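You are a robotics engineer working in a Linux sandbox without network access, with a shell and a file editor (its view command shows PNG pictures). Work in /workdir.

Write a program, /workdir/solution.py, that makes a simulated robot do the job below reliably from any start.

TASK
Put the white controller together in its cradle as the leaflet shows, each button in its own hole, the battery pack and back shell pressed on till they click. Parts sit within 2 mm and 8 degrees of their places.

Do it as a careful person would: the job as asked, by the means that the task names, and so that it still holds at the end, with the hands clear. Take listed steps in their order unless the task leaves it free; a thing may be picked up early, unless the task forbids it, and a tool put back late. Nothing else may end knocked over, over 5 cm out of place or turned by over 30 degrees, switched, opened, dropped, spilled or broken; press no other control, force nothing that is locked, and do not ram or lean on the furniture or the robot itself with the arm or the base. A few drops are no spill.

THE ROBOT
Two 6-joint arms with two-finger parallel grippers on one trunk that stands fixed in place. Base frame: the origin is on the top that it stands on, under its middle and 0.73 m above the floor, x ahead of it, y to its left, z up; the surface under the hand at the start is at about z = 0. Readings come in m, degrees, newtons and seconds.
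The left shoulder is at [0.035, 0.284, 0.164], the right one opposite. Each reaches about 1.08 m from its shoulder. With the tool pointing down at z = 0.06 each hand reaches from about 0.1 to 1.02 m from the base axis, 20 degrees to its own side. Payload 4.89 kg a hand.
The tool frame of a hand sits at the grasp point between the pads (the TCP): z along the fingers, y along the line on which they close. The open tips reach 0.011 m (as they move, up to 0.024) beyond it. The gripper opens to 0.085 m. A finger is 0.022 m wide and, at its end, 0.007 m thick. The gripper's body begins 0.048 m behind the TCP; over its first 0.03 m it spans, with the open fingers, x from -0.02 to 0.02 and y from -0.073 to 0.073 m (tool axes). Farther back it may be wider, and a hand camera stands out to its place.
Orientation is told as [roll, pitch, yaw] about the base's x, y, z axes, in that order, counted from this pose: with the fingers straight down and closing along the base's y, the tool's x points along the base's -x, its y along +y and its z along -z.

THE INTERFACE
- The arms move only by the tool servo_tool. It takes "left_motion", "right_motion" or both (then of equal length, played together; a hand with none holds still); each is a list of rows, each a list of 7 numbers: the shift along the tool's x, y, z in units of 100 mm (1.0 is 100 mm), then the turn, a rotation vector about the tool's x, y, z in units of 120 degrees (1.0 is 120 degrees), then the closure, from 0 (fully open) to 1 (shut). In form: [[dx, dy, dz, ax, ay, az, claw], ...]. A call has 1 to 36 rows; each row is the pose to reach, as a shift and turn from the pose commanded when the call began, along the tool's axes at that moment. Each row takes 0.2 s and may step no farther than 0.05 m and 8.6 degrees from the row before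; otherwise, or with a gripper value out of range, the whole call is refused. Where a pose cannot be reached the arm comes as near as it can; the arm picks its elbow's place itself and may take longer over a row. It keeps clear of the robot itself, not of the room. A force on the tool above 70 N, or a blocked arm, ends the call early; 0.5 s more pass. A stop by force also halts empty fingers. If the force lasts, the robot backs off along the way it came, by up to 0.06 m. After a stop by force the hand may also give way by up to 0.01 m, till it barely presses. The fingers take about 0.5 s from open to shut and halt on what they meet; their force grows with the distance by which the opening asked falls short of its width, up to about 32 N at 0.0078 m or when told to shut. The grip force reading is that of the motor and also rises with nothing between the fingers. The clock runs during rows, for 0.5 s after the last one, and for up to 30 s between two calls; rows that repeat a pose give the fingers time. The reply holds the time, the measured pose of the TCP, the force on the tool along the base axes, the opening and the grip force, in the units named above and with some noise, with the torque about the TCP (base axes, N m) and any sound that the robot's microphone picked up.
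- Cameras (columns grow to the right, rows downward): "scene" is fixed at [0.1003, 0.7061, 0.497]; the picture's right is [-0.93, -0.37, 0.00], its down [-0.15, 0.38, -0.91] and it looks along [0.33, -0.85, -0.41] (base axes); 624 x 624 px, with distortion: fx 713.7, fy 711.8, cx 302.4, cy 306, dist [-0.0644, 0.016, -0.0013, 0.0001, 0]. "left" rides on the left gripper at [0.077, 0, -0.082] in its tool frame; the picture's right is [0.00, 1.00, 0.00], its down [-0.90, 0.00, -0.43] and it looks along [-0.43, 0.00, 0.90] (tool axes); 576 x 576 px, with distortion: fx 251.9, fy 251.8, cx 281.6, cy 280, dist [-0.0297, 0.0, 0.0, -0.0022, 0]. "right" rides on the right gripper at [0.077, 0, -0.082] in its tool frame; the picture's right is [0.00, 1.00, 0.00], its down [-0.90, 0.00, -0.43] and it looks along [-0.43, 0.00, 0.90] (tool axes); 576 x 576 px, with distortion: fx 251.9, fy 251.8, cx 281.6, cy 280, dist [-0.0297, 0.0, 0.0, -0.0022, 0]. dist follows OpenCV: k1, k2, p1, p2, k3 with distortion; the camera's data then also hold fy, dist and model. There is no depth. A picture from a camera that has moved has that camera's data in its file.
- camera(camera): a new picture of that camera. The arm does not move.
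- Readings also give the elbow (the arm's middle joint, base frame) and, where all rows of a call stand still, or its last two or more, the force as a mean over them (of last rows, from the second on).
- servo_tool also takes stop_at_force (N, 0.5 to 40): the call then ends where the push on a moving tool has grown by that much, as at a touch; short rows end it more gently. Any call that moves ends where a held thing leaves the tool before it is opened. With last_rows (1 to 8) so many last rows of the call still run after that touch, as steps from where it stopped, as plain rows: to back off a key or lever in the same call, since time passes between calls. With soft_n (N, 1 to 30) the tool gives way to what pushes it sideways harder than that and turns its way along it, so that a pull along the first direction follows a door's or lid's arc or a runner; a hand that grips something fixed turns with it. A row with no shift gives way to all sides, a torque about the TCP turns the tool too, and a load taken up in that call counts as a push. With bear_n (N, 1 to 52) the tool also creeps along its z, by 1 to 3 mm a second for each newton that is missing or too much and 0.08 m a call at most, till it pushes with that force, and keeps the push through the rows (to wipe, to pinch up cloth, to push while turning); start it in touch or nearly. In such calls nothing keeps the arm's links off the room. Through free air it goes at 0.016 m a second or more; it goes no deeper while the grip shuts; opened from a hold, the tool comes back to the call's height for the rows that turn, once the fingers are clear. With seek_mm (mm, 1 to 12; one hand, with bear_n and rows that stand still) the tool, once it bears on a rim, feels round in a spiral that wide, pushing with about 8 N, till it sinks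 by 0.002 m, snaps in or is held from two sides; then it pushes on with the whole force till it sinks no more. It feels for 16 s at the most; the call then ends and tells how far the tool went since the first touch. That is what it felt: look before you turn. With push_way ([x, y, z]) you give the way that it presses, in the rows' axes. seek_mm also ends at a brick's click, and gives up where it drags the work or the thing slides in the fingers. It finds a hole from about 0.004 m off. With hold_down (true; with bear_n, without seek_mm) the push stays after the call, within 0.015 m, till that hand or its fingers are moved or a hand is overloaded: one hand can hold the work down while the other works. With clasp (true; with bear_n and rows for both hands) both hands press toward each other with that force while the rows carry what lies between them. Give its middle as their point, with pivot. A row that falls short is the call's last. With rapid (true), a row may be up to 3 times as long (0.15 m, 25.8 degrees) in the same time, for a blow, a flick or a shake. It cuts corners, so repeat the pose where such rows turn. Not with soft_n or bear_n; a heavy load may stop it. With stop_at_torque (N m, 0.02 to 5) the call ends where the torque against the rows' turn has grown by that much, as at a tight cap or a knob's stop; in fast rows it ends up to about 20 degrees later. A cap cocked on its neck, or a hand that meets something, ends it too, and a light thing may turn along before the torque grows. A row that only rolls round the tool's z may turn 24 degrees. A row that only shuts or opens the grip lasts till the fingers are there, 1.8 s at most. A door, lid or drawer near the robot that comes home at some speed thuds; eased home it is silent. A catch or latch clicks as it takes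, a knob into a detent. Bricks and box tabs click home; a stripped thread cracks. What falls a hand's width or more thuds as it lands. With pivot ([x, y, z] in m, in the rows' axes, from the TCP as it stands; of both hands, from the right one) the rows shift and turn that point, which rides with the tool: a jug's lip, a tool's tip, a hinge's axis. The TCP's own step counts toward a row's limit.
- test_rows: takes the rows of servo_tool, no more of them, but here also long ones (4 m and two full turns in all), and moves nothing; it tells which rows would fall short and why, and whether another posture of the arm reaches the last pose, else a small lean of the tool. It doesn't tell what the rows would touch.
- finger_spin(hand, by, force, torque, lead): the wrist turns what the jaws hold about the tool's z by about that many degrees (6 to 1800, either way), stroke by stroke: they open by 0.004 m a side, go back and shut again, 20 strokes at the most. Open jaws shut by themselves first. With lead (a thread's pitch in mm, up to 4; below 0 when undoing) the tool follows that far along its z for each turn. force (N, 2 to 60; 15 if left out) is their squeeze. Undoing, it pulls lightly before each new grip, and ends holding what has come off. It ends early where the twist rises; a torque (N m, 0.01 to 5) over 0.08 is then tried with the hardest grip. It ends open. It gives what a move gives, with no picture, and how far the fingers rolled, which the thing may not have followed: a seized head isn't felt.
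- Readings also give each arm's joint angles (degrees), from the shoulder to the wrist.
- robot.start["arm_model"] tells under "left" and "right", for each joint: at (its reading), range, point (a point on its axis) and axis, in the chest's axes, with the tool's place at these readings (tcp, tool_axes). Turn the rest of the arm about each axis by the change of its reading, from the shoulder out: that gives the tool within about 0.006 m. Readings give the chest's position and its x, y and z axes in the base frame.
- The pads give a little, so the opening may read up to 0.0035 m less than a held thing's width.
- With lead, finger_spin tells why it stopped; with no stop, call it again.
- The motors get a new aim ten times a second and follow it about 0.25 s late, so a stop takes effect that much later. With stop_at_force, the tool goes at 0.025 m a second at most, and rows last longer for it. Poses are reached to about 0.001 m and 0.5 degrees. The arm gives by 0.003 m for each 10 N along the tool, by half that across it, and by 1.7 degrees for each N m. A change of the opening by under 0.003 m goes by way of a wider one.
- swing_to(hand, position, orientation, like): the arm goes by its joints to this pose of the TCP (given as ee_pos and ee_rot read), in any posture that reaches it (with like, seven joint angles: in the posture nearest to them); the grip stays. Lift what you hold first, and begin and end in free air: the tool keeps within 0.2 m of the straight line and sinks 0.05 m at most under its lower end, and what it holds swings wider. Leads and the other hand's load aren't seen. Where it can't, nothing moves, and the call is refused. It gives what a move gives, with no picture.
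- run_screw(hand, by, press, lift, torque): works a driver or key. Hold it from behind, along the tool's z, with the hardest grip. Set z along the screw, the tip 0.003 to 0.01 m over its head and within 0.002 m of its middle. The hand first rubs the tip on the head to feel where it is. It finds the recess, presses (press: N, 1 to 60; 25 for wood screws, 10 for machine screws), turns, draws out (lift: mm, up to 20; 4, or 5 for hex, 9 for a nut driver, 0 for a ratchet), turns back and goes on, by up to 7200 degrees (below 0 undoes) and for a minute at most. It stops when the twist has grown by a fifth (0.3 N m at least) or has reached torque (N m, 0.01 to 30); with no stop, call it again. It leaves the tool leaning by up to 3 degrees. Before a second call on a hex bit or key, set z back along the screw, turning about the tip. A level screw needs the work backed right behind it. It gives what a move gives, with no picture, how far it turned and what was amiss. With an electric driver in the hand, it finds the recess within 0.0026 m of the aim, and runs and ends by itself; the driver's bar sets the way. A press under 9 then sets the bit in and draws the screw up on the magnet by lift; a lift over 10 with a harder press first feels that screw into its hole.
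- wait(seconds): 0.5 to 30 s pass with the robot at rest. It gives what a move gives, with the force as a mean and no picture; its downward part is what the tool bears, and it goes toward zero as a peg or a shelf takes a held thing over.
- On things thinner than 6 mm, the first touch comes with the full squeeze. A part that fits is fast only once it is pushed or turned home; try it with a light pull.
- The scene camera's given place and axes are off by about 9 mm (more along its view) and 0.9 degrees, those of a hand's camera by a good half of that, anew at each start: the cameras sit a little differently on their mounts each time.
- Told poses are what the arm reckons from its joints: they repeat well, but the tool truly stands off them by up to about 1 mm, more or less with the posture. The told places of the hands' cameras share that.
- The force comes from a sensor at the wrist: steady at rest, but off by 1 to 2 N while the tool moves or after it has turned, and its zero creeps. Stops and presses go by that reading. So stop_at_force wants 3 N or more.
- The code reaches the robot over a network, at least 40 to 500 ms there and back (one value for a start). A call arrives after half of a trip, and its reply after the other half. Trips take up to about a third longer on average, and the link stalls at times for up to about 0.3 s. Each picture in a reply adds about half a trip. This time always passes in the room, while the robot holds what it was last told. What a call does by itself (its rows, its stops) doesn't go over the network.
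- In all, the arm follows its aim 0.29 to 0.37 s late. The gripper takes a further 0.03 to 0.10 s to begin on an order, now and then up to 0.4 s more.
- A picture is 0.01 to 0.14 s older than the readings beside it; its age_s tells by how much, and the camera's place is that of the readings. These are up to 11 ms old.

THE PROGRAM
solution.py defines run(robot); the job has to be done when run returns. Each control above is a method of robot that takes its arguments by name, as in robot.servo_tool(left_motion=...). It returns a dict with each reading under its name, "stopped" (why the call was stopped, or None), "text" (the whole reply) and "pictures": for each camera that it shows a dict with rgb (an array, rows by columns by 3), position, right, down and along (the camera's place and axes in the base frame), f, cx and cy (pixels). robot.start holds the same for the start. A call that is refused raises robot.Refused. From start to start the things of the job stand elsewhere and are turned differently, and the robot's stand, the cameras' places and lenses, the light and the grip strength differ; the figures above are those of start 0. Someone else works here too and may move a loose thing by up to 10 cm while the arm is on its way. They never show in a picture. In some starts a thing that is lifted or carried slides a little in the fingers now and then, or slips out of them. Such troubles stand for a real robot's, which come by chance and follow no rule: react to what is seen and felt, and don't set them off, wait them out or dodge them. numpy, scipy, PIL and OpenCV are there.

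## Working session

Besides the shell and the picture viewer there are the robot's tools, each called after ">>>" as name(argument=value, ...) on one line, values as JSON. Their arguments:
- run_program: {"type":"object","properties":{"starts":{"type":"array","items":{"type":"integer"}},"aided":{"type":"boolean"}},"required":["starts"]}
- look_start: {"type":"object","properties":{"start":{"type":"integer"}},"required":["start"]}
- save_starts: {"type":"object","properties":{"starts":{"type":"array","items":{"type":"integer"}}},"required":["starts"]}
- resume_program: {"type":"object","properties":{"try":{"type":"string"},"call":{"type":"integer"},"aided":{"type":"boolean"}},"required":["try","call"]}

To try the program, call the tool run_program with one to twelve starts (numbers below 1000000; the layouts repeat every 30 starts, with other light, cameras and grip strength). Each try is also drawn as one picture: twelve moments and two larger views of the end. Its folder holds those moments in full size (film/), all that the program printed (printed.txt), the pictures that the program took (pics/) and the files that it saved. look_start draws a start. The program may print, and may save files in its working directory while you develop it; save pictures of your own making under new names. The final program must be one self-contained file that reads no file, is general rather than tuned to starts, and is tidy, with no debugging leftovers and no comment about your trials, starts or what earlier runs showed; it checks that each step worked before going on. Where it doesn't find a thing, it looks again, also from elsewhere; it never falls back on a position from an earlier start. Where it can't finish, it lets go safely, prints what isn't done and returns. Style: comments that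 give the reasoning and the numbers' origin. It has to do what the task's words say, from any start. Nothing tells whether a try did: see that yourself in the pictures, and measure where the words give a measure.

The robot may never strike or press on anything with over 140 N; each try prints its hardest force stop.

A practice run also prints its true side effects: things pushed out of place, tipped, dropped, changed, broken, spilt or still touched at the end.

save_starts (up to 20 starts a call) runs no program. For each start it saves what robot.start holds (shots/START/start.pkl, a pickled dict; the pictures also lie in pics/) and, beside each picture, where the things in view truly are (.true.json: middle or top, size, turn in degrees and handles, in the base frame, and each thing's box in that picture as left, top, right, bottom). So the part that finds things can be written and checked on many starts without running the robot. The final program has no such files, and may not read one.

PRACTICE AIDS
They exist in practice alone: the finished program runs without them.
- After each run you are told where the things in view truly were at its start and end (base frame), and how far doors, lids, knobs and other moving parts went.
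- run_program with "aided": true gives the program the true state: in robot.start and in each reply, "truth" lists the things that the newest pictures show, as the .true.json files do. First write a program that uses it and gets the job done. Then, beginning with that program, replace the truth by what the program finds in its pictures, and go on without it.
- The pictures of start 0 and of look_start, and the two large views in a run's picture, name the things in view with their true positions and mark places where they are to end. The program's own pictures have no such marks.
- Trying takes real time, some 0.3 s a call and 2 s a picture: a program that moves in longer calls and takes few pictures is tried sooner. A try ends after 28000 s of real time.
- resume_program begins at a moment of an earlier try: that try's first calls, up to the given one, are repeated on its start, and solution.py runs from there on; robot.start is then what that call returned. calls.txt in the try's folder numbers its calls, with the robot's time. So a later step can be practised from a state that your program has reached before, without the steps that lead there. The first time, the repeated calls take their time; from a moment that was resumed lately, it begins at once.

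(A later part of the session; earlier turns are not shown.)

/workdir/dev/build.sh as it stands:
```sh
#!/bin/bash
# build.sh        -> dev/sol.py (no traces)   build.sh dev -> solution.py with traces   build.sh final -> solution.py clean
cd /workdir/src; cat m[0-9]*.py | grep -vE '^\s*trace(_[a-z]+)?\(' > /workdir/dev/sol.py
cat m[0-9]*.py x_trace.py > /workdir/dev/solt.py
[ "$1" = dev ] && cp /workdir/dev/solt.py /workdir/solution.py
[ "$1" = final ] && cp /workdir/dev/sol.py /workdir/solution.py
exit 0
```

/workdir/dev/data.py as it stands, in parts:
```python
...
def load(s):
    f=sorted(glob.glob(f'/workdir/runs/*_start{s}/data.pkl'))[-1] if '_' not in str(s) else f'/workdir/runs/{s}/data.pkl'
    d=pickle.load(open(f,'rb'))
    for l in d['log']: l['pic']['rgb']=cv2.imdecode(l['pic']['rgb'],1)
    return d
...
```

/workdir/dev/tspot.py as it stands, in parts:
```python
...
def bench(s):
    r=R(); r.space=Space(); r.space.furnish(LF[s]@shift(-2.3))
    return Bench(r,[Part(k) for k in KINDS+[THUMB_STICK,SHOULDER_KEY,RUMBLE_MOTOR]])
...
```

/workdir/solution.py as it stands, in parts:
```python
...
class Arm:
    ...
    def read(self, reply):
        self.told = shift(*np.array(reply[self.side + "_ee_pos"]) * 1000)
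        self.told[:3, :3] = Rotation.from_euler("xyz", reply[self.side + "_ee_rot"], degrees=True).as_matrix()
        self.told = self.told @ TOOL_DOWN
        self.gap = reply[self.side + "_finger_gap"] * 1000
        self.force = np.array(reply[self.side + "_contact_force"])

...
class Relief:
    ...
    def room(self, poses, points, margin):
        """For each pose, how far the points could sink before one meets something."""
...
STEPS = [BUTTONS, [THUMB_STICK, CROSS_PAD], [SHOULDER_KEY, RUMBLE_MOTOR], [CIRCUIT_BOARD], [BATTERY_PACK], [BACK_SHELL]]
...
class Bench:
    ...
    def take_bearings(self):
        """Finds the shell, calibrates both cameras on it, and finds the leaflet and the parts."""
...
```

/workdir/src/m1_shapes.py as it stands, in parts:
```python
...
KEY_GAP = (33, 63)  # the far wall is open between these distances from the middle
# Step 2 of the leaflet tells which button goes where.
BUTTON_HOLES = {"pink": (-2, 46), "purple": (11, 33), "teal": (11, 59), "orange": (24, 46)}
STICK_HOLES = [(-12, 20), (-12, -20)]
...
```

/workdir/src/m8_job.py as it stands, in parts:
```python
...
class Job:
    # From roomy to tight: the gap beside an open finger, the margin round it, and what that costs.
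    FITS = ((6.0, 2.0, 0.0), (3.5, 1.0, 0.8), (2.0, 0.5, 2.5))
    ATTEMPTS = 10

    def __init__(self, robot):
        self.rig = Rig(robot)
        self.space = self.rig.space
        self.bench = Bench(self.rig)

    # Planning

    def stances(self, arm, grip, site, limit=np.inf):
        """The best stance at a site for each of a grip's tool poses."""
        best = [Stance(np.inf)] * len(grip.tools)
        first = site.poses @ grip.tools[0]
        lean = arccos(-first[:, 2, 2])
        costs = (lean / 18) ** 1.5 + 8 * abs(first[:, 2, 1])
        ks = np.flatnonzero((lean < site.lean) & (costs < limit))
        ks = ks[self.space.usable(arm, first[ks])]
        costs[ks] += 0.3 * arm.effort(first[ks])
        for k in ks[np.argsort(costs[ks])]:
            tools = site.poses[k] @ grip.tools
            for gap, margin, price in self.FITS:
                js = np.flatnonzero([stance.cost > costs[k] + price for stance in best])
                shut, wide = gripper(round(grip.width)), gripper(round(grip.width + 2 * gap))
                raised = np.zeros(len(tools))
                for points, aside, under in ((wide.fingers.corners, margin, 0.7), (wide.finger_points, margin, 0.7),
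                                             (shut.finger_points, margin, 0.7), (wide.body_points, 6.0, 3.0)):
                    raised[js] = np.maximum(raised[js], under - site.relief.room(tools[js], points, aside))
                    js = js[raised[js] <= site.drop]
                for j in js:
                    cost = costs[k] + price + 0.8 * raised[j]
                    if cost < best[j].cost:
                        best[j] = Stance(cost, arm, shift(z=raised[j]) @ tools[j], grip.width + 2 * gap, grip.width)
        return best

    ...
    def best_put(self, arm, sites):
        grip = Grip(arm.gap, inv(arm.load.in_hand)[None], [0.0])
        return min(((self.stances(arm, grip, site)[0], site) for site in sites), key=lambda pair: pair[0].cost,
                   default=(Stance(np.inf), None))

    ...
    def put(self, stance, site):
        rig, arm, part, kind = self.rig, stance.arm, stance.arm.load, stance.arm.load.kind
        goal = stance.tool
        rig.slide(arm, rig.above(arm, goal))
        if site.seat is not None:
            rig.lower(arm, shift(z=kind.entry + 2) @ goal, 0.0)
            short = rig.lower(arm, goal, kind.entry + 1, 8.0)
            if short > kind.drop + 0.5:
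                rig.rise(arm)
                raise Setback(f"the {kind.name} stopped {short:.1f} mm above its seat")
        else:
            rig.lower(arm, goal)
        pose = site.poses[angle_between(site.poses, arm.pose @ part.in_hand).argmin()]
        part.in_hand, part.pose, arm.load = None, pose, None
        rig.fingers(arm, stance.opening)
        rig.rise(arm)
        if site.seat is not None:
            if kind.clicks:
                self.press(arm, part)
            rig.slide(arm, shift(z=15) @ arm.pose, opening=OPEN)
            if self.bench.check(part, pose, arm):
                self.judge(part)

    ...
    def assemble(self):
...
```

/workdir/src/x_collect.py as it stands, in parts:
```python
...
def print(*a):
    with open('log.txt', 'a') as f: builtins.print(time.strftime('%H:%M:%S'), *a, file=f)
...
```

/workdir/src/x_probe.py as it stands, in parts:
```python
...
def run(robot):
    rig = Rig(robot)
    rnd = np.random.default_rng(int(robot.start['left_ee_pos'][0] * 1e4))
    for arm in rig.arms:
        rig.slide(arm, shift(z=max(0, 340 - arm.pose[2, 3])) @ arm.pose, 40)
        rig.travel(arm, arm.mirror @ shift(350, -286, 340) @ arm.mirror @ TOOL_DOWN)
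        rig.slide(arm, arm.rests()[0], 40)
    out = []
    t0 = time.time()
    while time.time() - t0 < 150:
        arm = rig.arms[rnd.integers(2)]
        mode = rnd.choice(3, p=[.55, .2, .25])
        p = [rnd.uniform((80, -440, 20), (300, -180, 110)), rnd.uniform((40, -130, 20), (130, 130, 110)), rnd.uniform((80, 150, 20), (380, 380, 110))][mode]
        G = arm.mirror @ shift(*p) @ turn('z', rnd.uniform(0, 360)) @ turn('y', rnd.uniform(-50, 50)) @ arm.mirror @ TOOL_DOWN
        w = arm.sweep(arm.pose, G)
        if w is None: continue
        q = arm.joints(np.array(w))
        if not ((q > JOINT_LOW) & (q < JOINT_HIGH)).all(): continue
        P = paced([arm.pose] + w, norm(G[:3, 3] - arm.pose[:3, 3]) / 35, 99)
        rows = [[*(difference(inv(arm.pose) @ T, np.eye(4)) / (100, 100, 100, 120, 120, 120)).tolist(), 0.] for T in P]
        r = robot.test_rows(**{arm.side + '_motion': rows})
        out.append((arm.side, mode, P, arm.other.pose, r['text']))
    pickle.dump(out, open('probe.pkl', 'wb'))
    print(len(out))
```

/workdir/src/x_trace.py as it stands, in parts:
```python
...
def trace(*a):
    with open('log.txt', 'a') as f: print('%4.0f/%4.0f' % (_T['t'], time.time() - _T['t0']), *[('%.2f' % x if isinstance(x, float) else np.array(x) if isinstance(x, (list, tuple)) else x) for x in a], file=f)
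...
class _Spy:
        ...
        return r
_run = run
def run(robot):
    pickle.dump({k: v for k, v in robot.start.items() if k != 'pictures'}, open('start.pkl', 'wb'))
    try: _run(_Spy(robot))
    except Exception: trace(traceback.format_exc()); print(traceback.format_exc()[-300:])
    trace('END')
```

```bash
cd /workdir; ls shots; python3 - <<'E'
import pickle,glob
for s in (9,14,15,19):
    try:
        d=pickle.load(open(f'shots/{s}/start.pkl','rb')); print(s,d['left_ee_pos'])
    except Exception as e: print(s,e)
E
python3 - <<'E'
import re
p='/workdir/src/m1_shapes.py'; s=open(p).read()
s=s.replace('''# Step 2 of the leaflet tells which button goes where.
BUTTON_HOLES = {"pink": (-2, 46), "purple": (11, 33), "teal": (11, 59), "orange": (24, 46)}''','''# Step 2 of the leaflet tells which button goes where. The one nearest to the wall comes first, while there is room.
BUTTON_HOLES = {"teal": (11, 59), "pink": (-2, 46), "orange": (24, 46), "purple": (11, 33)}''')
open(p,'w').write(s)
p='/workdir/src/m8_job.py'; s=open(p).read()
s=s.replace('''    def stances(self, arm, grip, site, limit=np.inf):
        """The best stance at a site for each of a grip's tool poses."""''','''    def stances(self, arm, grip, site, limit=np.inf, leeway=0.0):
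        """The best stance at a site for each of a grip's tool poses; it may be higher by the leeway."""''')
s=s.replace("js = js[raised[js] <= site.drop]","js = js[raised[js] <= site.drop + leeway]")
s=s.replace("ks = np.flatnonzero((lean < site.lean) & (costs < limit))","ks = np.flatnonzero((lean < site.lean + 4 * leeway) & (costs < limit))")
s=s.replace("self.stances(arm, grip, site)[0], site)","self.stances(arm, grip, site, leeway=self.LEEWAY)[0], site)")
s=s.replace("    ATTEMPTS = 10\n","    LEEWAY = 1.5  # a part sits in the fingers this near to where it was planned\n    ATTEMPTS = 10\n")
s=s.replace("if short > kind.drop + 0.5:","if (arm.pose @ part.in_hand)[2, 3] - site.poses[0, 2, 3] > kind.drop + self.LEEWAY + 0.5:")
open(p,'w').write(s)
p='/workdir/src/x_trace.py'; s=open(p).read()
s=s.replace('''    try: _run(_Spy(robot))''','''    try:
        skip = _SKIP.get(tuple(round(v, 4) for v in robot.start['left_ee_pos'][:2]))
        if skip:
            job = Job(_Spy(robot)); job.ATTEMPTS = 4; job.bench.take_bearings(); job.bench.take_bearings = lambda: None
            kinds = [k for st in STEPS[skip[0]:skip[1]] for k in st]
            for k in kinds:
                STEPS[:] = [[k]]
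                try: job.assemble()
                except Setback as e: trace('GIVE UP', e)
        else: _run(_Spy(robot))''')
s=s.replace("_run = run\n","_SKIP = {}\n_run = run\n")
open(p,'w').write(s)
E
cat > dev/skip.py <<'E'
import sys,pickle,re
# skip.py 9:1:3 15:3:6 -> solution.py does only those steps at those starts
d={}
for a in sys.argv[1:]:
    s,i,j=map(int,a.split(':')); p=pickle.load(open(f'/workdir/shots/{s}/start.pkl','rb'))['left_ee_pos']; d[tuple(round(v,4) for v in p[:2])]=(i,j)
t=open('/workdir/solution.py').read().replace('_SKIP = {}','_SKIP = %r'%d); open('/workdir/solution.py','w').write(t); print(d)
E
dev/build.sh dev; python3 dev/skip.py 9:1:3 14:1:3 15:3:6 19:3:6
```

```text
0
1
10
11
12
13
14
15
16
17
18
19
2
3
4
5
6
7
8
9
9 [0.6574, 0.2496, 0.2728]
14 [0.4942, 0.3825, 0.2867]
15 [0.4757, 0.2972, 0.2926]
19 [0.5632, 0.1979, 0.2746]
{(0.6574, 0.2496): (1, 3), (0.4942, 0.3825): (1, 3), (0.4757, 0.2972): (3, 6), (0.5632, 0.1979): (3, 6)}
```

>>> run_program(starts=[9,14,15,19], aided=true)

```text
start 9: the program ran to its end; ended at 220 s after 128 calls; force stops 0; side effects: gp stick1 is still touched; picture: runs/011_start9/film.png
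truly, at the start (base frame, m): orange button middle [0.401, -0.019, 0.023], turned -103.0 degrees; teal button middle [0.331, 0.124, 0.023], turned 77.0 degrees; pink button middle [0.243, 0.202, 0.023], turned -179.0 degrees; thumb stick middle [0.226, 0.144, 0.028], turned 35.0 degrees; thumb stick middle [0.505, -0.034, 0.014], turned -10.0 degrees; cross pad middle [0.461, 0.076, 0.023], turned -32.0 degrees; rumble motor middle [0.384, 0.14, 0.023], turned -94.0 degrees; rumble motor middle [0.459, 0.173, 0.023], turned -180.0 degrees; shoulder key middle [0.307, 0.042, 0.02], turned -72.0 degrees; shoulder key middle [0.304, -0.412, 0.02], turned 77.0 degrees; circuit board middle [0.447, -0.115, 0.029], turned -90.0 degrees; battery pack middle [0.219, -0.211, 0.019], turned 0.0 degrees; back shell middle [0.421, -0.34, 0.026], turned -47.0 degrees; controller leaflet middle [0.63, -0.115, 0.133], turned -90.0 degrees; front shell middle [0.316, -0.115, 0.041], turned -90.0 degrees; green work board middle [0.355, -0.115, 0.019], turned -90.0 degrees
truly, at the end (base frame, m): orange button middle [0.401, -0.019, 0.023], turned -102.0 degrees; teal button middle [0.331, 0.124, 0.023], turned 77.0 degrees; purple button middle [0.206, -0.133, 0.009], turned 29.0 degrees; pink button middle [0.243, 0.202, 0.023], turned -179.0 degrees; thumb stick middle [0.318, -0.096, 0.031], turned 36.0 degrees; thumb stick middle [0.296, -0.283, 0.069], turned -88.0 degrees; cross pad middle [0.461, 0.076, 0.023], turned -32.0 degrees; rumble motor middle [0.384, 0.14, 0.023], turned -94.0 degrees; rumble motor middle [0.459, 0.173, 0.023], turned -180.0 degrees; shoulder key middle [0.307, 0.042, 0.02], turned -72.0 degrees; shoulder key middle [0.304, -0.412, 0.02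], turned 77.0 degrees; circuit board middle [0.447, -0.115, 0.029], turned -90.0 degrees; battery pack middle [0.219, -0.211, 0.019], turned 0.0 degrees; back shell middle [0.421, -0.34, 0.026], turned -47.0 degrees; front shell middle [0.316, -0.115, 0.041], turned -90.0 degrees; green work board middle [0.355, -0.115, 0.019], turned -90.0 degrees

start 14: the program ran to its end; ended at 50 s after 35 calls; force stops 0; side effects: none; picture: runs/011_start14/film.png
truly, at the start (base frame, m): orange button middle [0.194, 0.281, 0.009], turned -164.0 degrees; teal button middle [0.259, 0.273, 0.023], turned 104.0 degrees; purple button middle [0.418, 0.183, 0.023], turned 132.0 degrees; pink button middle [0.472, 0.254, 0.023], turned 107.0 degrees; thumb stick middle [0.306, 0.198, 0.028], turned -48.0 degrees; thumb stick middle [0.197, 0.207, 0.014], turned -21.0 degrees; cross pad middle [0.181, 0.094, 0.009], turned 162.0 degrees; rumble motor middle [0.268, 0.384, 0.023], turned -15.0 degrees; rumble motor middle [0.384, 0.257, 0.023], turned -22.0 degrees; shoulder key middle [0.477, -0.088, 0.02], turned -90.0 degrees; shoulder key middle [0.221, -0.259, 0.006], turned 50.0 degrees; circuit board middle [0.447, 0.085, 0.029], turned -90.0 degrees; battery pack middle [0.224, -0.005, 0.019], turned 118.0 degrees; back shell middle [0.382, -0.12, 0.026], turned -90.0 degrees; controller leaflet middle [0.616, 0.105, 0.133], turned -90.0 degrees; front shell middle [0.316, 0.085, 0.041], turned -90.0 degrees
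truly, at the end (base frame, m): orange button middle [0.194, 0.281, 0.009], turned -164.0 degrees; teal button middle [0.259, 0.273, 0.023], turned 104.0 degrees; purple button middle [0.418, 0.183, 0.023], turned 132.0 degrees; pink button middle [0.472, 0.254, 0.023], turned 107.0 degrees; thumb stick middle [0.306, 0.198, 0.028], turned -48.0 degrees; thumb stick middle [0.197, 0.207, 0.014], turned -21.0 degrees; cross pad middle [0.181, 0.094, 0.009], turned 162.0 degrees; rumble motor middle [0.268, 0.384, 0.023], turned -15.0 degrees; rumble motor middle [0.384, 0.257, 0.023], turned -22.0 degrees; shoulder key middle [0.477, -0.088, 0.02], turned -90.0 degrees; shoulder key middle [0.221, -0.259, 0.006], turned 50.0 degrees; circuit board middle [0.447, 0.085, 0.029], turned -90.0 degrees; battery pack middle [0.224, -0.005, 0.019], turned 118.0 degrees; back shell middle [0.382, -0.12, 0.026], turned -90.0 degrees; front shell middle [0.316, 0.085, 0.041], turned -90.0 degrees; green work board middle [0.355, 0.085, 0.019], turned -90.0 degrees
^^^^^^^^^^^^^^^^
  File "solution.py", line 700, in go
    raise Setback(f"the {arm.side} arm ended {norm(miss[:3]):.0f} mm short: {reply['stopped']}")
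<run_path>.Setback: the right arm ended 38 mm short: stopped in row 9 (right hand): the arm was blocked; the commanded pose is now the measured one

start 15: the program ran to its end; ended at 457 s after 312 calls; force stops 0; side effects: none; picture: runs/011_start15/film.png
truly, at the start (base frame, m): orange button middle [0.399, 0.091, 0.023], turned -117.0 degrees; teal button middle [0.397, 0.241, 0.023], turned 84.0 degrees; purple button middle [0.22, 0.319, 0.009], turned -52.0 degrees; pink button middle [0.36, 0.133, 0.023], turned -179.0 degrees; thumb stick middle [0.188, 0.137, 0.028], turned 165.0 degrees; thumb stick middle [0.412, 0.204, 0.028], turned 81.0 degrees; cross pad middle [0.342, 0.292, 0.023], turned 64.0 degrees; rumble motor middle [0.143, 0.218, 0.009], turned 101.0 degrees; rumble motor middle [0.116, -0.044, 0.009], turned 96.0 degrees; shoulder key middle [0.116, 0.019, 0.006], turned -92.0 degrees; shoulder key middle [0.138, -0.235, 0.006], turned -18.0 degrees; circuit board middle [0.397, -0.015, 0.029], turned -90.0 degrees; battery pack middle [0.134, -0.145, 0.005], turned -134.0 degrees; back shell middle [0.344, -0.304, 0.026], turned -34.0 degrees; controller leaflet middle [0.581, -0.066, 0.133], turned -90.0 degrees; green work board middle [0.305, -0.015, 0.019], turned -90.0 degrees
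truly, at the end (base frame, m): purple button middle [0.224, 0.407, 0.009], turned -45.0 degrees; thumb stick middle [0.19, 0.232, 0.028], turned 165.0 degrees; rumble motor middle [0.143, 0.218, 0.009], turned 101.0 degrees; rumble motor middle [0.116, -0.044, 0.009], turned 96.0 degrees; shoulder key middle [0.116, 0.019, 0.006], turned -92.0 degrees; shoulder key middle [0.138, -0.235, 0.006], turned -18.0 degrees; circuit board middle [0.285, 0.084, 0.051], turned -91.0 degrees; battery pack middle [0.279, 0.084, 0.053], turned -91.0 degrees; back shell middle [0.265, -0.02, 0.051], turned -91.0 degrees; front shell middle [0.266, 0.082, 0.041], turned -89.0 degrees; green work board middle [0.305, 0.08, 0.019], turned -91.0 degrees; controller leaflet middle [0.581, -0.066, 0.133], turned -90.0 degrees

start 19: the program ran to its end; ended at 279 s after 160 calls; force stops 0; side effects: gp back is still touched; picture: runs/011_start19/film.png
truly, at the start (base frame, m): orange button middle [0.121, -0.095, 0.009], turned -118.0 degrees; teal button middle [0.194, 0.354, 0.023], turned -36.0 degrees; purple button middle [0.312, -0.068, 0.023], turned -161.0 degrees; pink button middle [0.349, 0.079, 0.023], turned 63.0 degrees; thumb stick middle [0.241, 0.188, 0.028], turned 47.0 degrees; thumb stick middle [0.429, 0.154, 0.028], turned -75.0 degrees; cross pad middle [0.443, 0.231, 0.023], turned -99.0 degrees; rumble motor middle [0.179, 0.063, 0.023], turned -7.0 degrees; rumble motor middle [0.135, -0.018, 0.009], turned -128.0 degrees; shoulder key middle [0.247, -0.117, 0.02], turned -54.0 degrees; shoulder key middle [0.457, -0.039, 0.006], turned 117.0 degrees; circuit board middle [0.397, 0.035, 0.029], turned -90.0 degrees; battery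 pack middle [0.193, -0.117, 0.019], turned 92.0 degrees; back shell middle [0.356, -0.262, 0.026], turned 31.0 degrees; controller leaflet middle [0.58, 0.035, 0.133], turned -90.0 degrees; green work board middle [0.305, 0.035, 0.019], turned -90.0 degrees
truly, at the end (base frame, m): orange button middle [0.121, -0.095, 0.009], turned -118.0 degrees; purple button middle [0.339, 0.026, 0.023], turned -162.0 degrees; pink button middle [0.379, 0.172, 0.023], turned 62.0 degrees; thumb stick middle [0.272, 0.283, 0.028], turned 46.0 degrees; thumb stick middle [0.461, 0.246, 0.028], turned -76.0 degrees; cross pad middle [0.476, 0.323, 0.023], turned -101.0 degrees; rumble motor middle [0.208, 0.159, 0.023], turned -8.0 degrees; rumble motor middle [0.135, -0.018, 0.009], turned -128.0 degrees; shoulder key middle [0.475, -0.025, 0.006], turned 89.0 degrees; circuit board middle [0.315, 0.135, 0.052], turned -92.0 degrees; battery pack middle [0.309, 0.136, 0.057], turned 89.0 degrees; back shell middle [0.266, 0.035, 0.068], turned -90.0 degrees; green work board middle [0.334, 0.13, 0.019], turned -91.0 degrees; front shell middle [0.296, 0.132, 0.043], turned -89.0 degrees; controller leaflet middle [0.58, 0.035, 0.133], turned -90.0 degrees
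```

```bash
cd /workdir; grep -v '  pic' runs/011_start15/log.txt | cut -c1-260 | sed -n '9,120p'
```

```text
  69/  99 identified 0.91 back shell [  64.3 -289.2   26.4] tilt 0 yaw -34 TRUE err [-0.8 -0.1  0.8] tilt 0 yaw -34.0
  69/ 100 identified 0.76 circuit board [117.   -0.2  28.2] tilt 0 yaw -90 TRUE err [ 0.  -0.4 -0.4] tilt 0 yaw -90.0
  69/ 118 identified 0.74 shoulder key [-164.3   33.4    8.3] tilt 174 yaw 90 TRUE err [-0.1  0.3  2.6] tilt 0 yaw -92.0
  69/ 118 identified 0.73 shoulder key [-141.7 -220.5    6.8] tilt 0 yaw -18 TRUE err [-0.5  0.3  1.2] tilt 0 yaw -18.0
  69/ 126 identified 0.78 pink button [-61.3 333.3   7.8] tilt 0 yaw -70 TRUE err [-140.7  185.3  -14.9] tilt 0 yaw -179.0
  69/ 126 identified 0.74 orange button [116.3 256.1  23.2] tilt 0 yaw -104 TRUE err [ -2.2 150.    0.6] tilt 0 yaw -117.0
  69/ 126 identified 0.66 teal button [ 79.8 147.4  23.2] tilt 0 yaw -103 TRUE err [ -36.2 -108.7    0.6] tilt 0 yaw 84.0
  69/ 126 identified 0.51 purple button [119.  106.4  23.4] tilt 3 yaw -96 TRUE err [ 180.3 -227.    14.7] tilt 0 yaw -52.0
  69/ 150 identified 1.03 battery pack [-146.1 -130.2    6.1] tilt 0 yaw 46 TRUE err [-0.5  0.7  1.5] tilt 0 yaw -134.0
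  69/ 150 identified 0.87 cross pad [ 61.3 306.9  23.5] tilt 0 yaw -30 TRUE err [0.5 0.  0.9] tilt 0 yaw 64.0
  69/ 150 identified 0.74 thumb stick [131.4 219.2  28.3] tilt 0 yaw -96 TRUE err [ 0.3 -0.   0.7] tilt 0 yaw 81.0
  69/ 150 identified 0.63 rumble motor [-138.6  231.4    7.2] tilt 0 yaw -79 TRUE err [-0.7 -0.8 -1.5] tilt 0 yaw 101.0
  69/ 150 identified 0.57 thumb stick [-92.  151.6  29.3] tilt 0 yaw -98 TRUE err [0.6 0.3 1.7] tilt 0 yaw 165.0
  69/ 150 identified 0.38 rumble motor [-164.2  -31.     7.1] tilt 0 yaw -82 TRUE err [-0.3 -1.1 -1.6] tilt 0 yaw 96.0
  69/ 150 === advance circuit board
 106/ 177 measured 2 score 0.80 rival 0.61 agree 1.00 circuit board [116.8   0.   28.8] tilt 0 yaw -90 TRUE err [-0.2 -0.1  0.2] tilt 0 yaw -90.0
 106/ 177 JUDGE circuit board None [112.91   0.02]
 106/ 178 plan right w 13 costs 0.7 1.2 0.8 open 25 25 lean 0 0 seat 0
 110/ 183 recheck score 0.56 agree 1.00 [0.11 0.04]
 114/ 185 lower [-0.45 -0.39 -0.65  0.09 -0.01  0.17] [0.  0.  0.3]
 115/ 187 shut 12.80 13.00 [-0.2  0.4  0.1]
 123/ 200 gauged right 0.94 [ 0.17  0.16 -0.14]
 123/ 200 gauged left 0.94 [0.08 0.36 0.19]
 123/ 200 held circuit board [0.8 0.8] doubt 0.11 moved [ 0.02 -0.24 -0.03 -0.56 -0.02  0.04] gap 12.8
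 123/ 200 held circuit board [ 6.4  0.9 62.1] tilt 1 yaw -91 TRUE err [0.4 0.2 0.5] tilt 0 yaw -90.0
 126/ 203 lower [0.8  0.67 0.49 0.03 0.07 0.18] [ 0.1  0.  -0.5]
 129/ 207 lower [-0.2  -0.33 -0.11  0.03  0.17  0.18] [ 0.  -0.2  0.2]
 133/ 215 gauged right 0.96 [-0.05  0.21 -0.18]
 133/ 215 gauged left 0.98 [0.14 0.29 0.4 ]
 133/ 215 check circuit board score 0.76 doubt 0.12 agree 0.87 [-0.58 -0.52  0.78  0.17  0.34  0.04]
 133/ 215 check circuit board [ 5.4 -0.5 51.3] tilt 0 yaw -90 TRUE err [0.5 0.8 0.6] tilt 0 yaw -90.0
 133/ 215 JUDGE circuit board 0 [1.1  0.38]
 133/ 215 === advance battery pack
 144/ 229 measured 2 score 0.90 rival 0.72 agree 1.00 battery pack [-146.2 -129.9    5.9] tilt 0 yaw 46 TRUE err [-0.6  1.   1.2] tilt 0 yaw -134.0
 144/ 229 JUDGE battery pack None [201.54  43.88]
 144/ 230 plan right w 46 costs 0.4 0.3 1.8 open 58 58 lean 0 0 seat 0
 149/ 237 recheck score 1.08 agree 1.00 [-0.32  0.04]
 153/ 240 lower [-0.43  0.25  0.48  0.14 -0.13 -0.03] [-0.4  0.3 -0.2]
 155/ 242 shut 46.10 46.00 [-0.9 -0.6  2.9]
 165/ 259 gauged right 0.93 [-0.07  0.06  0.  ]
 165/ 259 gauged left 1.00 [-0.04 -0.28  0.48]
 165/ 259 held battery pack [1.18 1.18] doubt 0.08 moved [-0.49  0.1   0.78  0.24  0.32 -0.27] gap 46.1
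 165/ 259 held battery pack [ 1.4  0.6 59. ] tilt 1 yaw 90 TRUE err [-0.6 -0.1  0.4] tilt 0 yaw -90.0
 168/ 262 lower [-0.42 -0.03  0.58 -0.13  0.02 -0.01] [-0.2 -0.3 -0.3]
 170/ 266   stopped right stopped in row 6 (right hand): the force on the tool changed by as much as was asked; the  [-1.   0.2  1. ]
 170/ 266 lower [-0.62  0.07  1.98  0.28 -0.48 -0.11] [-1.   0.2  1. ]
 177/ 274   stopped right stopped in row 6 (right hand): the force on the tool changed by as much as was asked; the  [0.1 0.1 0.5]
 177/ 274   HEARD heard: snap
 177/ 274 lower [-0.04  0.52  2.71 -0.1  -0.   -0.  ] [0.1 0.1 0.5]
 178/ 277 press 8 [-1.7 -1.6  8.1] 0.61 time_s: 178.4
left_ee_pos: [0.3686, 0.036, 0.0703]
left_ee_rot: [-0.3, 29.9, 29.4]
left_contact_force: [-2.6, -2.6, 1.0]
left_mean force: [-2.86, -2.3, 1.18]
left_wrist_torque: [0.37, -0.39, -0.12]
left_finger_gap: 0.0852
left_gripper_force: 0.1
left_joint angles: [23.3, 16.3, 0.0, 115.2, 112.5, 66.4, 48.7]
left_elbow: [0.167, 0.3668, 0.5721]
right_ee_pos: [0.2809, -0.0145, 0.0807]
right_ee_rot: [-0.1, 0.0, 0.4]
right_contact_force: [-1.7, -1.6, 8.1]
right_mean force: [-1.69, -1.59, 7.9]
right_wrist_torque: [-0.05, 0.04, -0.03]
right_finger_gap: 0.0
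right_gripper_force: 14.2
right_joint angles: [44.6, 7.0, 0.0, 125.2, 132.1, 90.1, 44.2]
right_elbow: [0.0921, -0.3789, 0.586]
right joints allow a turn about the tool's z of: [130.0, -220.0]
chest position: [0.0, -0.0001, 0.1641]
chest axes: [[1.0, 0.0, 0.0001], [0.0, 1.0, 0.0], [-0.0001, 0.0, 1.0]]
 180/ 282 press 14 [-2.7 -2.4 13.7] 0.51 time_s: 180.3
left_ee_pos: [0.3686, 0.036, 0.0703]
left_ee_rot: [-0.4, 29.9, 29.4]
left_contact_force: [-2.7, -2.6, 1.0]
left_mean force: [-2.92, -2.4, 0.97]
left_wrist_torque: [0.38, -0.42, -0.11]
left_finger_gap: 0.0852
left_gripper_force: 0.0
left_joint angles: [23.3, 16.3, 0.0, 115.2, 112.5, 66.4, 48.7]
left_elbow: [0.167, 0.3668, 0.5721]
right_ee_pos: [0.2809, -0.0144, 0.0806]
right_ee_rot: [-0.1, 0.0, 0.4]
right_contact_force: [-2.7, -2.4, 13.7]
right_mean force: [-2.63, -2.45, 12.76]
right_wrist_torque: [-0.12, 0.07, -0.04]
right_finger_gap: 0.0
right_gripper_force: 13.6
right_joint angles: [44.6, 7.0, 0.0, 125.2, 132.1, 90.1, 44.2]
right_elbow: [0.0921, -0.3789, 0.586]
right joints allow a turn about the tool's z of: [130.0, -220.0]
chest position: [0.0, -0.0001, 0.1641]
chest axes: [[1.0, 0.0, 0.0001], [0.0, 1.0, 0.0], [-0.0001, 0.0, 1.0]]
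 182/ 286 press 20 [-3.9 -0.8 18.2] 0.51 time_s: 182.1
left_ee_pos: [0.3686, 0.036, 0.0703]
left_ee_rot: [-0.4, 29.9, 29.4]
left_contact_force: [-2.7, -2.7, 1.2]
left_mean force: [-2.77, -2.52, 1.13]
left_wrist_torque: [0.4, -0.43, -0.11]
left_finger_gap: 0.0852
left_gripper_force: 0.2
left_joint angles: [23.3, 16.3, 0.0, 115.2, 112.5, 66.4, 48.7]
left_elbow: [0.167, 0.3668, 0.5721]
right_ee_pos: [0.281, -0.0144, 0.0806]
right_ee_rot: [0.1, 0.0, 0.4]
right_contact_force: [-3.9, -0.8, 18.2]
right_mean force: [-3.91, -2.23, 18.75]
right_wrist_torque: [-0.03, 0.1, -0.03]
right_finger_gap: 0.0
right_gripper_force: 14.1
right_joint angles: [44.5, 6.9, 0.0, 125.3, 132.3, 89.9, 44.1]
right_elbow: [0.0921, -0.3789, 0.586]
```

View /workdir/runs/011_start15/film.png

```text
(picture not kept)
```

```bash
cd /workdir; cat > dev/lg.sh <<'E'
#!/bin/bash
# lg.sh run [from-time] [to-time]
grep -E '^ *[0-9]+/ *[0-9]+ |Error|File|Setback' /workdir/runs/$1/log.txt | grep -vE '  pic|calib|identified' | awk -F/ -v a=${2:-0} -v b=${3:-99999} '($1+0>=a && $1+0<=b) || $0 !~ /^ *[0-9]+\//' | cut -c1-${W:-170} | sed 's/stopped in row \([0-9]*\) ([a-z]* hand): the force on the tool changed by as much as was asked; the c\?/force r\1/; s/  */ /g'
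E
chmod +x dev/lg.sh; dev/lg.sh 011_start15 182 330; echo; dev/lg.sh 011_start19 130
```

```text
 182/ 286 press 20 [-3.9 -0.8 18.2] 0.51 time_s: 182.1
 184/ 290 press 28 [-5.6 -2.4 26.4] 0.41 time_s: 183.9
 187/ 299 gauged right 0.97 [-0.42 -0.17 0.03]
 187/ 299 gauged left 0.95 [-0.75 -0.67 0.33]
 187/ 299 check battery pack score 1.24 doubt 0.09 agree 1.00 [-1.77 -1.13 1.03 -0.04 -0.35 1.48]
 187/ 299 check battery pack [-0.8 -1.1 52.7] tilt 0 yaw 91 TRUE err [-0.7 0.2 1.1] tilt 0 yaw -89.0
 187/ 299 JUDGE battery pack None [2.34 1.52]
 187/ 299 === advance battery pack
 190/ 302 gauged right 0.95 [-0.65 -0.29 0.01]
 197/ 310 gauged right 0.98 [-0.56 -0.25 0.01]
 197/ 311 measured 2 score 1.11 rival 0.82 agree 1.00 battery pack [-0.8 -1.2 52.6] tilt 0 yaw -89 TRUE err [-0.8 0.1 1. ] tilt 0 yaw -89.0
 197/ 311 JUDGE battery pack None [2.35 1.26]
 197/ 311 !!! SETBACK there is no room to take the battery pack
 197/ 311 === advance battery pack
 200/ 315 gauged right 0.95 [-0.38 -0.39 0.08]
 204/ 319 gauged right 0.91 [-0.85 -0.27 0.27]
 204/ 320 measured 2 score 1.11 rival 0.83 agree 1.00 battery pack [-0.8 -1.2 52.6] tilt 0 yaw -89 TRUE err [-0.8 0.2 1. ] tilt 0 yaw -89.0
 204/ 320 JUDGE battery pack None [2.35 1.29]
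 204/ 320 !!! SETBACK there is no room to take the battery pack
 204/ 320 === advance battery pack
 206/ 324 gauged right 0.93 [-0.79 -0.36 0.28]
 210/ 330 gauged right 0.99 [-0.63 -0.35 -0.04]
 210/ 331 measured 2 score 1.10 rival 0.82 agree 1.00 battery pack [-0.8 -1.2 52.6] tilt 0 yaw -89 TRUE err [-0.8 0.1 0.9] tilt 0 yaw -89.0
 210/ 331 JUDGE battery pack None [2.35 1.35]
 210/ 331 !!! SETBACK there is no room to take the battery pack
 210/ 331 GIVE UP the battery pack is not in place
 210/ 331 === advance back shell
 218/ 341 measured 2 score 0.85 rival 0.00 agree 1.00 back shell [ 63.7 -289. 26.2] tilt 0 yaw -34 TRUE err [-1.3 0.1 0.6] tilt 0 yaw -34.0
 218/ 341 JUDGE back shell None [300.85 55.89]
 218/ 344 plan right w 54 costs 0.4 0.4 0.3 open 66 66 lean 0 0 seat 0
 224/ 351 recheck score 0.89 agree 1.00 [0.11 0.02]
 227/ 353 lower [-0.12 -0.05 0.31 0.12 -0.2 -0.1 ] [0.1 0.4 0.1]
 229/ 355 shut 55.90 54.00 [ 0.1 -0.2 -0.1]
 234/ 365 HEARD heard: pop
 237/ 377 gauged right 0.06 [0.1 1.09 0.16]
 237/ 377 gauged left 0.18 [ 0.15 -0.9 0.09]
 237/ 377 held back shell [0.73 0.73] doubt 0.07 moved [-0.28 0.51 0.33 -0.32 0.37 -0.44] gap 55.9
 237/ 377 held back shell [-14.3 -2.2 66.6] tilt 1 yaw -90 TRUE err [-0.2 0.1 -0. ] tilt 0 yaw -90.0
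 240/ 383 stopped right force r3 [ 0.3 -3.7 0. ]
 240/ 383 lower [-0.02 -0.47 1.58 0.12 0.19 -0.17] [ 0.3 -3.7 0. ]
 242/ 387 stopped right force r6 [ 0.3 -5.4 2.3]
 242/ 387 lower [-0.62 -1.47 3.98 -0.18 0.09 -0.08] [ 0.3 -5.4 2.3]
 250/ 396 lower [ 0.16 -0.18 0.06 0.1 0.3 0.1 ] [0.6 0.2 0.5]
 251/ 399 press 8 [-0.5 -1.7 8.3] -4.04 time_s: 251.3
 253/ 402 press 14 [-1.1 -2.7 13.9] -4.24 time_s: 253.1
 255/ 405 press 20 [ 0.4 -4.4 18.8] -4.44 time_s: 254.9
 257/ 409 press 28 [-0.7 -5.5 26.7] -4.64 time_s: 256.8
 260/ 416 gauged right 0.43 [-0.14 -0.68 0.18]
 260/ 416 gauged left 0.00 [ 0. 0. -0.]
 260/ 416 check back shell score 0.21 doubt 0.13 agree 0.86 [ 0.02 -0.17 -1.33 1.94 0.33 -1.1 ]
 260/ 416 check back shell [-13.5 -0.2 56.8] tilt 2 yaw -91 TRUE err [1.5 5.2 6.2] tilt 18 yaw -91.0
 260/ 416 === advance back shell
 262/ 419 gauged right 0.26 [ 1.52 -1.04 -2.17]
 266/ 424 gauged right 0.00 [0. 0. 0.]
 266/ 424 measured 2 score -0.06 rival 0.00 agree 0.41 back shell [-2.6 20.6 29.2] tilt 5 yaw -84 TRUE err [ 12.4 26. -21.4] tilt 18 yaw -91.0
 269/ 428 gauged right 0.00 [0. 0. 0.]
 269/ 428 measured 3 score 0.09 rival 0.00 agree 0.82 back shell [-12.4 -4. 64.4] tilt 3 yaw -88 TRUE err [ 2.6 1.4 13.8] tilt 18 yaw -91.0
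 275/ 435 gauged right 0.15 [ 0.79 -0.22 -1.07]
 275/ 436 measured 4 score 0.16 rival 0.00 agree 0.88 back shell [-5.5 1.1 70.4] tilt 0 yaw -80 TRUE err [ 9.5 6.5 19.8] tilt 18 yaw -91.0
 275/ 436 !!! SETBACK the back shell is not where it was seen
 275/ 436 === advance back shell

 132/ 205 lower [ 0.14 0.48 0.04 -0.17 0.17 0.2 ] [ 0.1 0.1 -0.1]
 134/ 210 lower [-0.06 -0.42 0.14 -0.17 0.17 0.2 ] [-0.5 0.1 0.4]
 138/ 217 gauged right 0.99 [-0.68 -0.02 -0.23]
 138/ 218 gauged left 0.95 [-0.48 0.15 0.29]
 138/ 218 check circuit board score 0.81 doubt 0.13 agree 1.00 [-0.37 -0.54 0.65 -0. 0.2 -0.02]
 138/ 218 check circuit board [ 5.6 -0.5 51.2] tilt 0 yaw -90 TRUE err [-0.3 0.7 0.6] tilt 0 yaw -90.0
 138/ 218 JUDGE circuit board 0 [0.92 0.2 ]
 138/ 218 === advance battery pack
 147/ 229 measured 2 score 0.91 rival 0.81 agree 1.00 battery pack [ -86.6 -152.1 19.9] tilt 0 yaw -88 TRUE err [0.1 0.3 1.4] tilt 0 yaw 92.0
 147/ 229 JUDGE battery pack None [178.36 1.99]
 147/ 230 plan right w 46 costs 0.3 0.3 0.6 open 58 58 lean 0 0 seat 0
 152/ 236 recheck score 1.16 agree 1.00 [-0.05 -0.03]
 156/ 238 lower [ 0.18 -0.13 -0.38 0.21 -0.19 -0.16] [-0.7 0.1 0.5]
 158/ 242 shut 46.00 46.00 [-0.3 0.1 0.3]
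 168/ 259 gauged right 0.93 [-0.44 0.19 -0.28]
 168/ 259 gauged left 0.91 [-1.17 0.29 0.17]
 168/ 259 held battery pack [1.27 1.27] doubt 0.09 moved [ 0.28 -0.14 0.33 -0.13 0.17 0.12] gap 46.0
 168/ 259 held battery pack [ 0.4 0.7 60.3] tilt 0 yaw -90 TRUE err [-0.5 0.9 0.7] tilt 0 yaw 90.0
 171/ 263 lower [-0.02 0.11 0.7 0.43 0.26 -0.32] [-0.2 -0.3 -0.3]
 174/ 267 stopped right force r6 [-1. 0.1 0.2]
 174/ 267 HEARD heard: snap
 174/ 267 lower [-0.92 -0.1 0.9 0.03 0.16 0.07] [-1. 0.1 0.2]
 179/ 274 stopped right force r6 [ 0.3 -0.6 1.3]
 179/ 274 lower [0.15 0.67 2.69 0.1 0.3 0. ] [ 0.3 -0.6 1.3]
 181/ 278 press 8 [-1.3 -1.9 8.4] 0.59 time_s: 181.3
 183/ 282 press 14 [-2.8 -4.3 16.1] 0.59 time_s: 183.1
 185/ 287 press 20 [-3.7 -5.2 21.7] 0.49 time_s: 185.1
 187/ 291 press 28 [-4.6 -6.3 26.7] 0.39 time_s: 186.9
 190/ 298 gauged right 0.97 [-0.97 -0.38 -0.15]
 190/ 298 gauged left 0.95 [-1.34 -0.04 0.28]
 190/ 298 check battery pack score 1.24 doubt 0.10 agree 1.00 [-1.64 -0.57 1.06 -0.27 -0.43 0.09]
 190/ 298 check battery pack [-0.6 -0.6 52.7] tilt 1 yaw -90 TRUE err [-0.6 -0.4 1.2] tilt 0 yaw 90.0
 190/ 298 JUDGE battery pack None [2.04 0.51]
 190/ 298 === advance battery pack
 193/ 302 gauged right 0.95 [-0.63 -0.37 -0.16]
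 200/ 310 gauged left 1.00 [-0.69 -0.14 -0.05]
 200/ 311 measured 2 score 1.20 rival 0.90 agree 1.00 battery pack [-0.6 -0.7 52.6] tilt 1 yaw -90 TRUE err [-0.5 -0.5 1. ] tilt 0 yaw 90.0
 200/ 311 JUDGE battery pack None [1.92 0.58]
 200/ 311 !!! SETBACK there is no room to take the battery pack
 200/ 311 === advance battery pack
 203/ 315 gauged left 1.00 [-0.97 -0.2 -0.26]
 207/ 320 gauged left 0.92 [-0.78 -0.12 0.02]
 207/ 321 measured 2 score 1.34 rival 0.96 agree 1.00 battery pack [-0.6 -0.7 52.5] tilt 0 yaw -90 TRUE err [-0.5 -0.5 1. ] tilt 0 yaw 90.0
 207/ 321 JUDGE battery pack None [1.91 0.03]
 207/ 321 !!! SETBACK there is no room to take the battery pack
 207/ 321 === advance battery pack
 210/ 325 gauged left 0.93 [-0.7 -0.28 0.03]
 213/ 330 gauged left 0.98 [-0.73 -0.06 -0.09]
 213/ 331 measured 2 score 1.48 rival 1.02 agree 1.00 battery pack [-0.6 -0.7 52.5] tilt 0 yaw -90 TRUE err [-0.5 -0.5 0.9] tilt 0 yaw 90.0
 213/ 331 JUDGE battery pack None [1.89 0.05]
 213/ 331 !!! SETBACK there is no room to take the battery pack
 213/ 331 GIVE UP the battery pack is not in place
 213/ 331 === advance back shell
 221/ 341 measured 2 score 0.89 rival 0.00 agree 1.00 back shell [ 77.3 -297. 26.1] tilt 0 yaw 31 TRUE err [0.8 0. 0.6] tilt 0 yaw 31.0
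 221/ 341 JUDGE back shell None [312.27 121.21]
 221/ 344 plan right w 54 costs 0.2 1.2 0.3 open 66 66 lean 0 0 seat 0
 226/ 349 recheck score 0.96 agree 0.98 [0.02 0.14]
 229/ 351 lower [-0.25 0.41 0.74 -0.07 0.09 -0.08] [-0.6 -0.3 0.1]
 231/ 354 shut 55.90 54.00 [-0.5 -0.2 -0.1]
 244/ 382 gauged right 0.03 [-0.5 0.04 -0.16]
 244/ 382 gauged left 0.04 [-0.5 0.73 0.15]
 244/ 382 held back shell [0.69 0.5 ] doubt 0.07 moved [ 0.56 0.49 -0.66 -1.39 3.28 -1.59] gap 56.2
 244/ 382 held back shell [-15.8 -2.8 68.2] tilt 4 yaw -89 TRUE err [ 0.3 0.4 -0.3] tilt 3 yaw -89.0
 245/ 385 HEARD heard: pop
 247/ 389 stopped right force r2 [-0.6 -2.9 0.6]
 247/ 389 lower [-1.27 -0.37 1.84 0.03 0.07 -0.31] [-0.6 -2.9 0.6]
 248/ 393 stopped right force r4 [-2.7 -4.9 1.5]
 248/ 393 lower [-0.77 -0.97 6.64 0.14 0.27 -0.31] [-2.7 -4.9 1.5]
 250/ 396 !!! SETBACK the back shell stopped 6.6 mm above its seat
 250/ 396 === advance back shell
 253/ 406 gauged right 0.04 [-0.07 1.96 0.25]
 253/ 406 gauged left 0.00 [-0. 0. 0.]
 253/ 406 held back shell [0.88 0.88] doubt 0.06 moved [-0.43 0.15 -0.58 -0.55 -0.31 0.57] gap 56.2
 253/ 406 held back shell [-13.1 -0.3 68.9] tilt 1 yaw -90 TRUE err [ 1. -0. 0.3] tilt 1 yaw -91.0
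 256/ 413 lower [-0.41 -0.38 0.72 -0.39 0.05 -0.01] [ 0. -8.1 2.3]
 258/ 417 stopped right force r4 [-0.7 -6.9 1.6]
 258/ 417 lower [-0.31 -0.68 6.92 0.12 0.24 -0.18] [-0.7 -6.9 1.6]
 259/ 419 !!! SETBACK the back shell stopped 6.9 mm above its seat
 259/ 419 === advance back shell
 262/ 429 gauged right 0.05 [1.13 1.3 0.66]
 262/ 429 gauged left 0.00 [-0. 0. -0.]
 262/ 429 held back shell [0.89 0.89] doubt 0.06 moved [-0.06 0.14 -0.02 -0.03 -0.08 0.43] gap 56.2
 262/ 429 held back shell [-13. 0.2 68.3] tilt 0 yaw -90 TRUE err [0.1 0.4 0.7] tilt 0 yaw -90.0
 265/ 436 stopped right force r2 [-0.7 -3.5 1.2]
 265/ 436 lower [ 0.02 0.05 2.66 -0.54 0.07 -0.24] [-0.7 -3.5 1.2]
 267/ 439 stopped right force r5 [-0.4 -3.6 1.7]
 267/ 439 lower [-1.27 -1.15 5.86 0.36 -0.35 -0.49] [-0.4 -3.6 1.7]
 269/ 442 !!! SETBACK the back shell stopped 5.9 mm above its seat
 269/ 442 === advance back shell
 272/ 452 gauged right 0.00 [-0.31 -1.51 -0.4 ]
 272/ 452 gauged left 0.00 [-0. 0. -0.]
 272/ 452 held back shell [0.8 0.8] doubt 0.06 moved [-0.03 0.3 -0.04 -0.01 0. 0.23] gap 56.2
 272/ 452 held back shell [-13.7 -0.3 67.5] tilt 0 yaw -90 TRUE err [ 0.4 -0.1 -0. ] tilt 0 yaw -90.0
 275/ 458 lower [ 0.36 -0.21 0.49 -0.51 -0.04 -0.06] [-0.1 -8.5 0.8]
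 277/ 462 stopped right force r5 [-1. -7.2 0.9]
 277/ 462 lower [-0.24 -0.81 6.09 0.29 0.15 -0.22] [-1. -7.2 0.9]
 279/ 465 !!! SETBACK the back shell stopped 6.1 mm above its seat
 279/ 465 GIVE UP the back shell is not in place
 279/ 465 END
```

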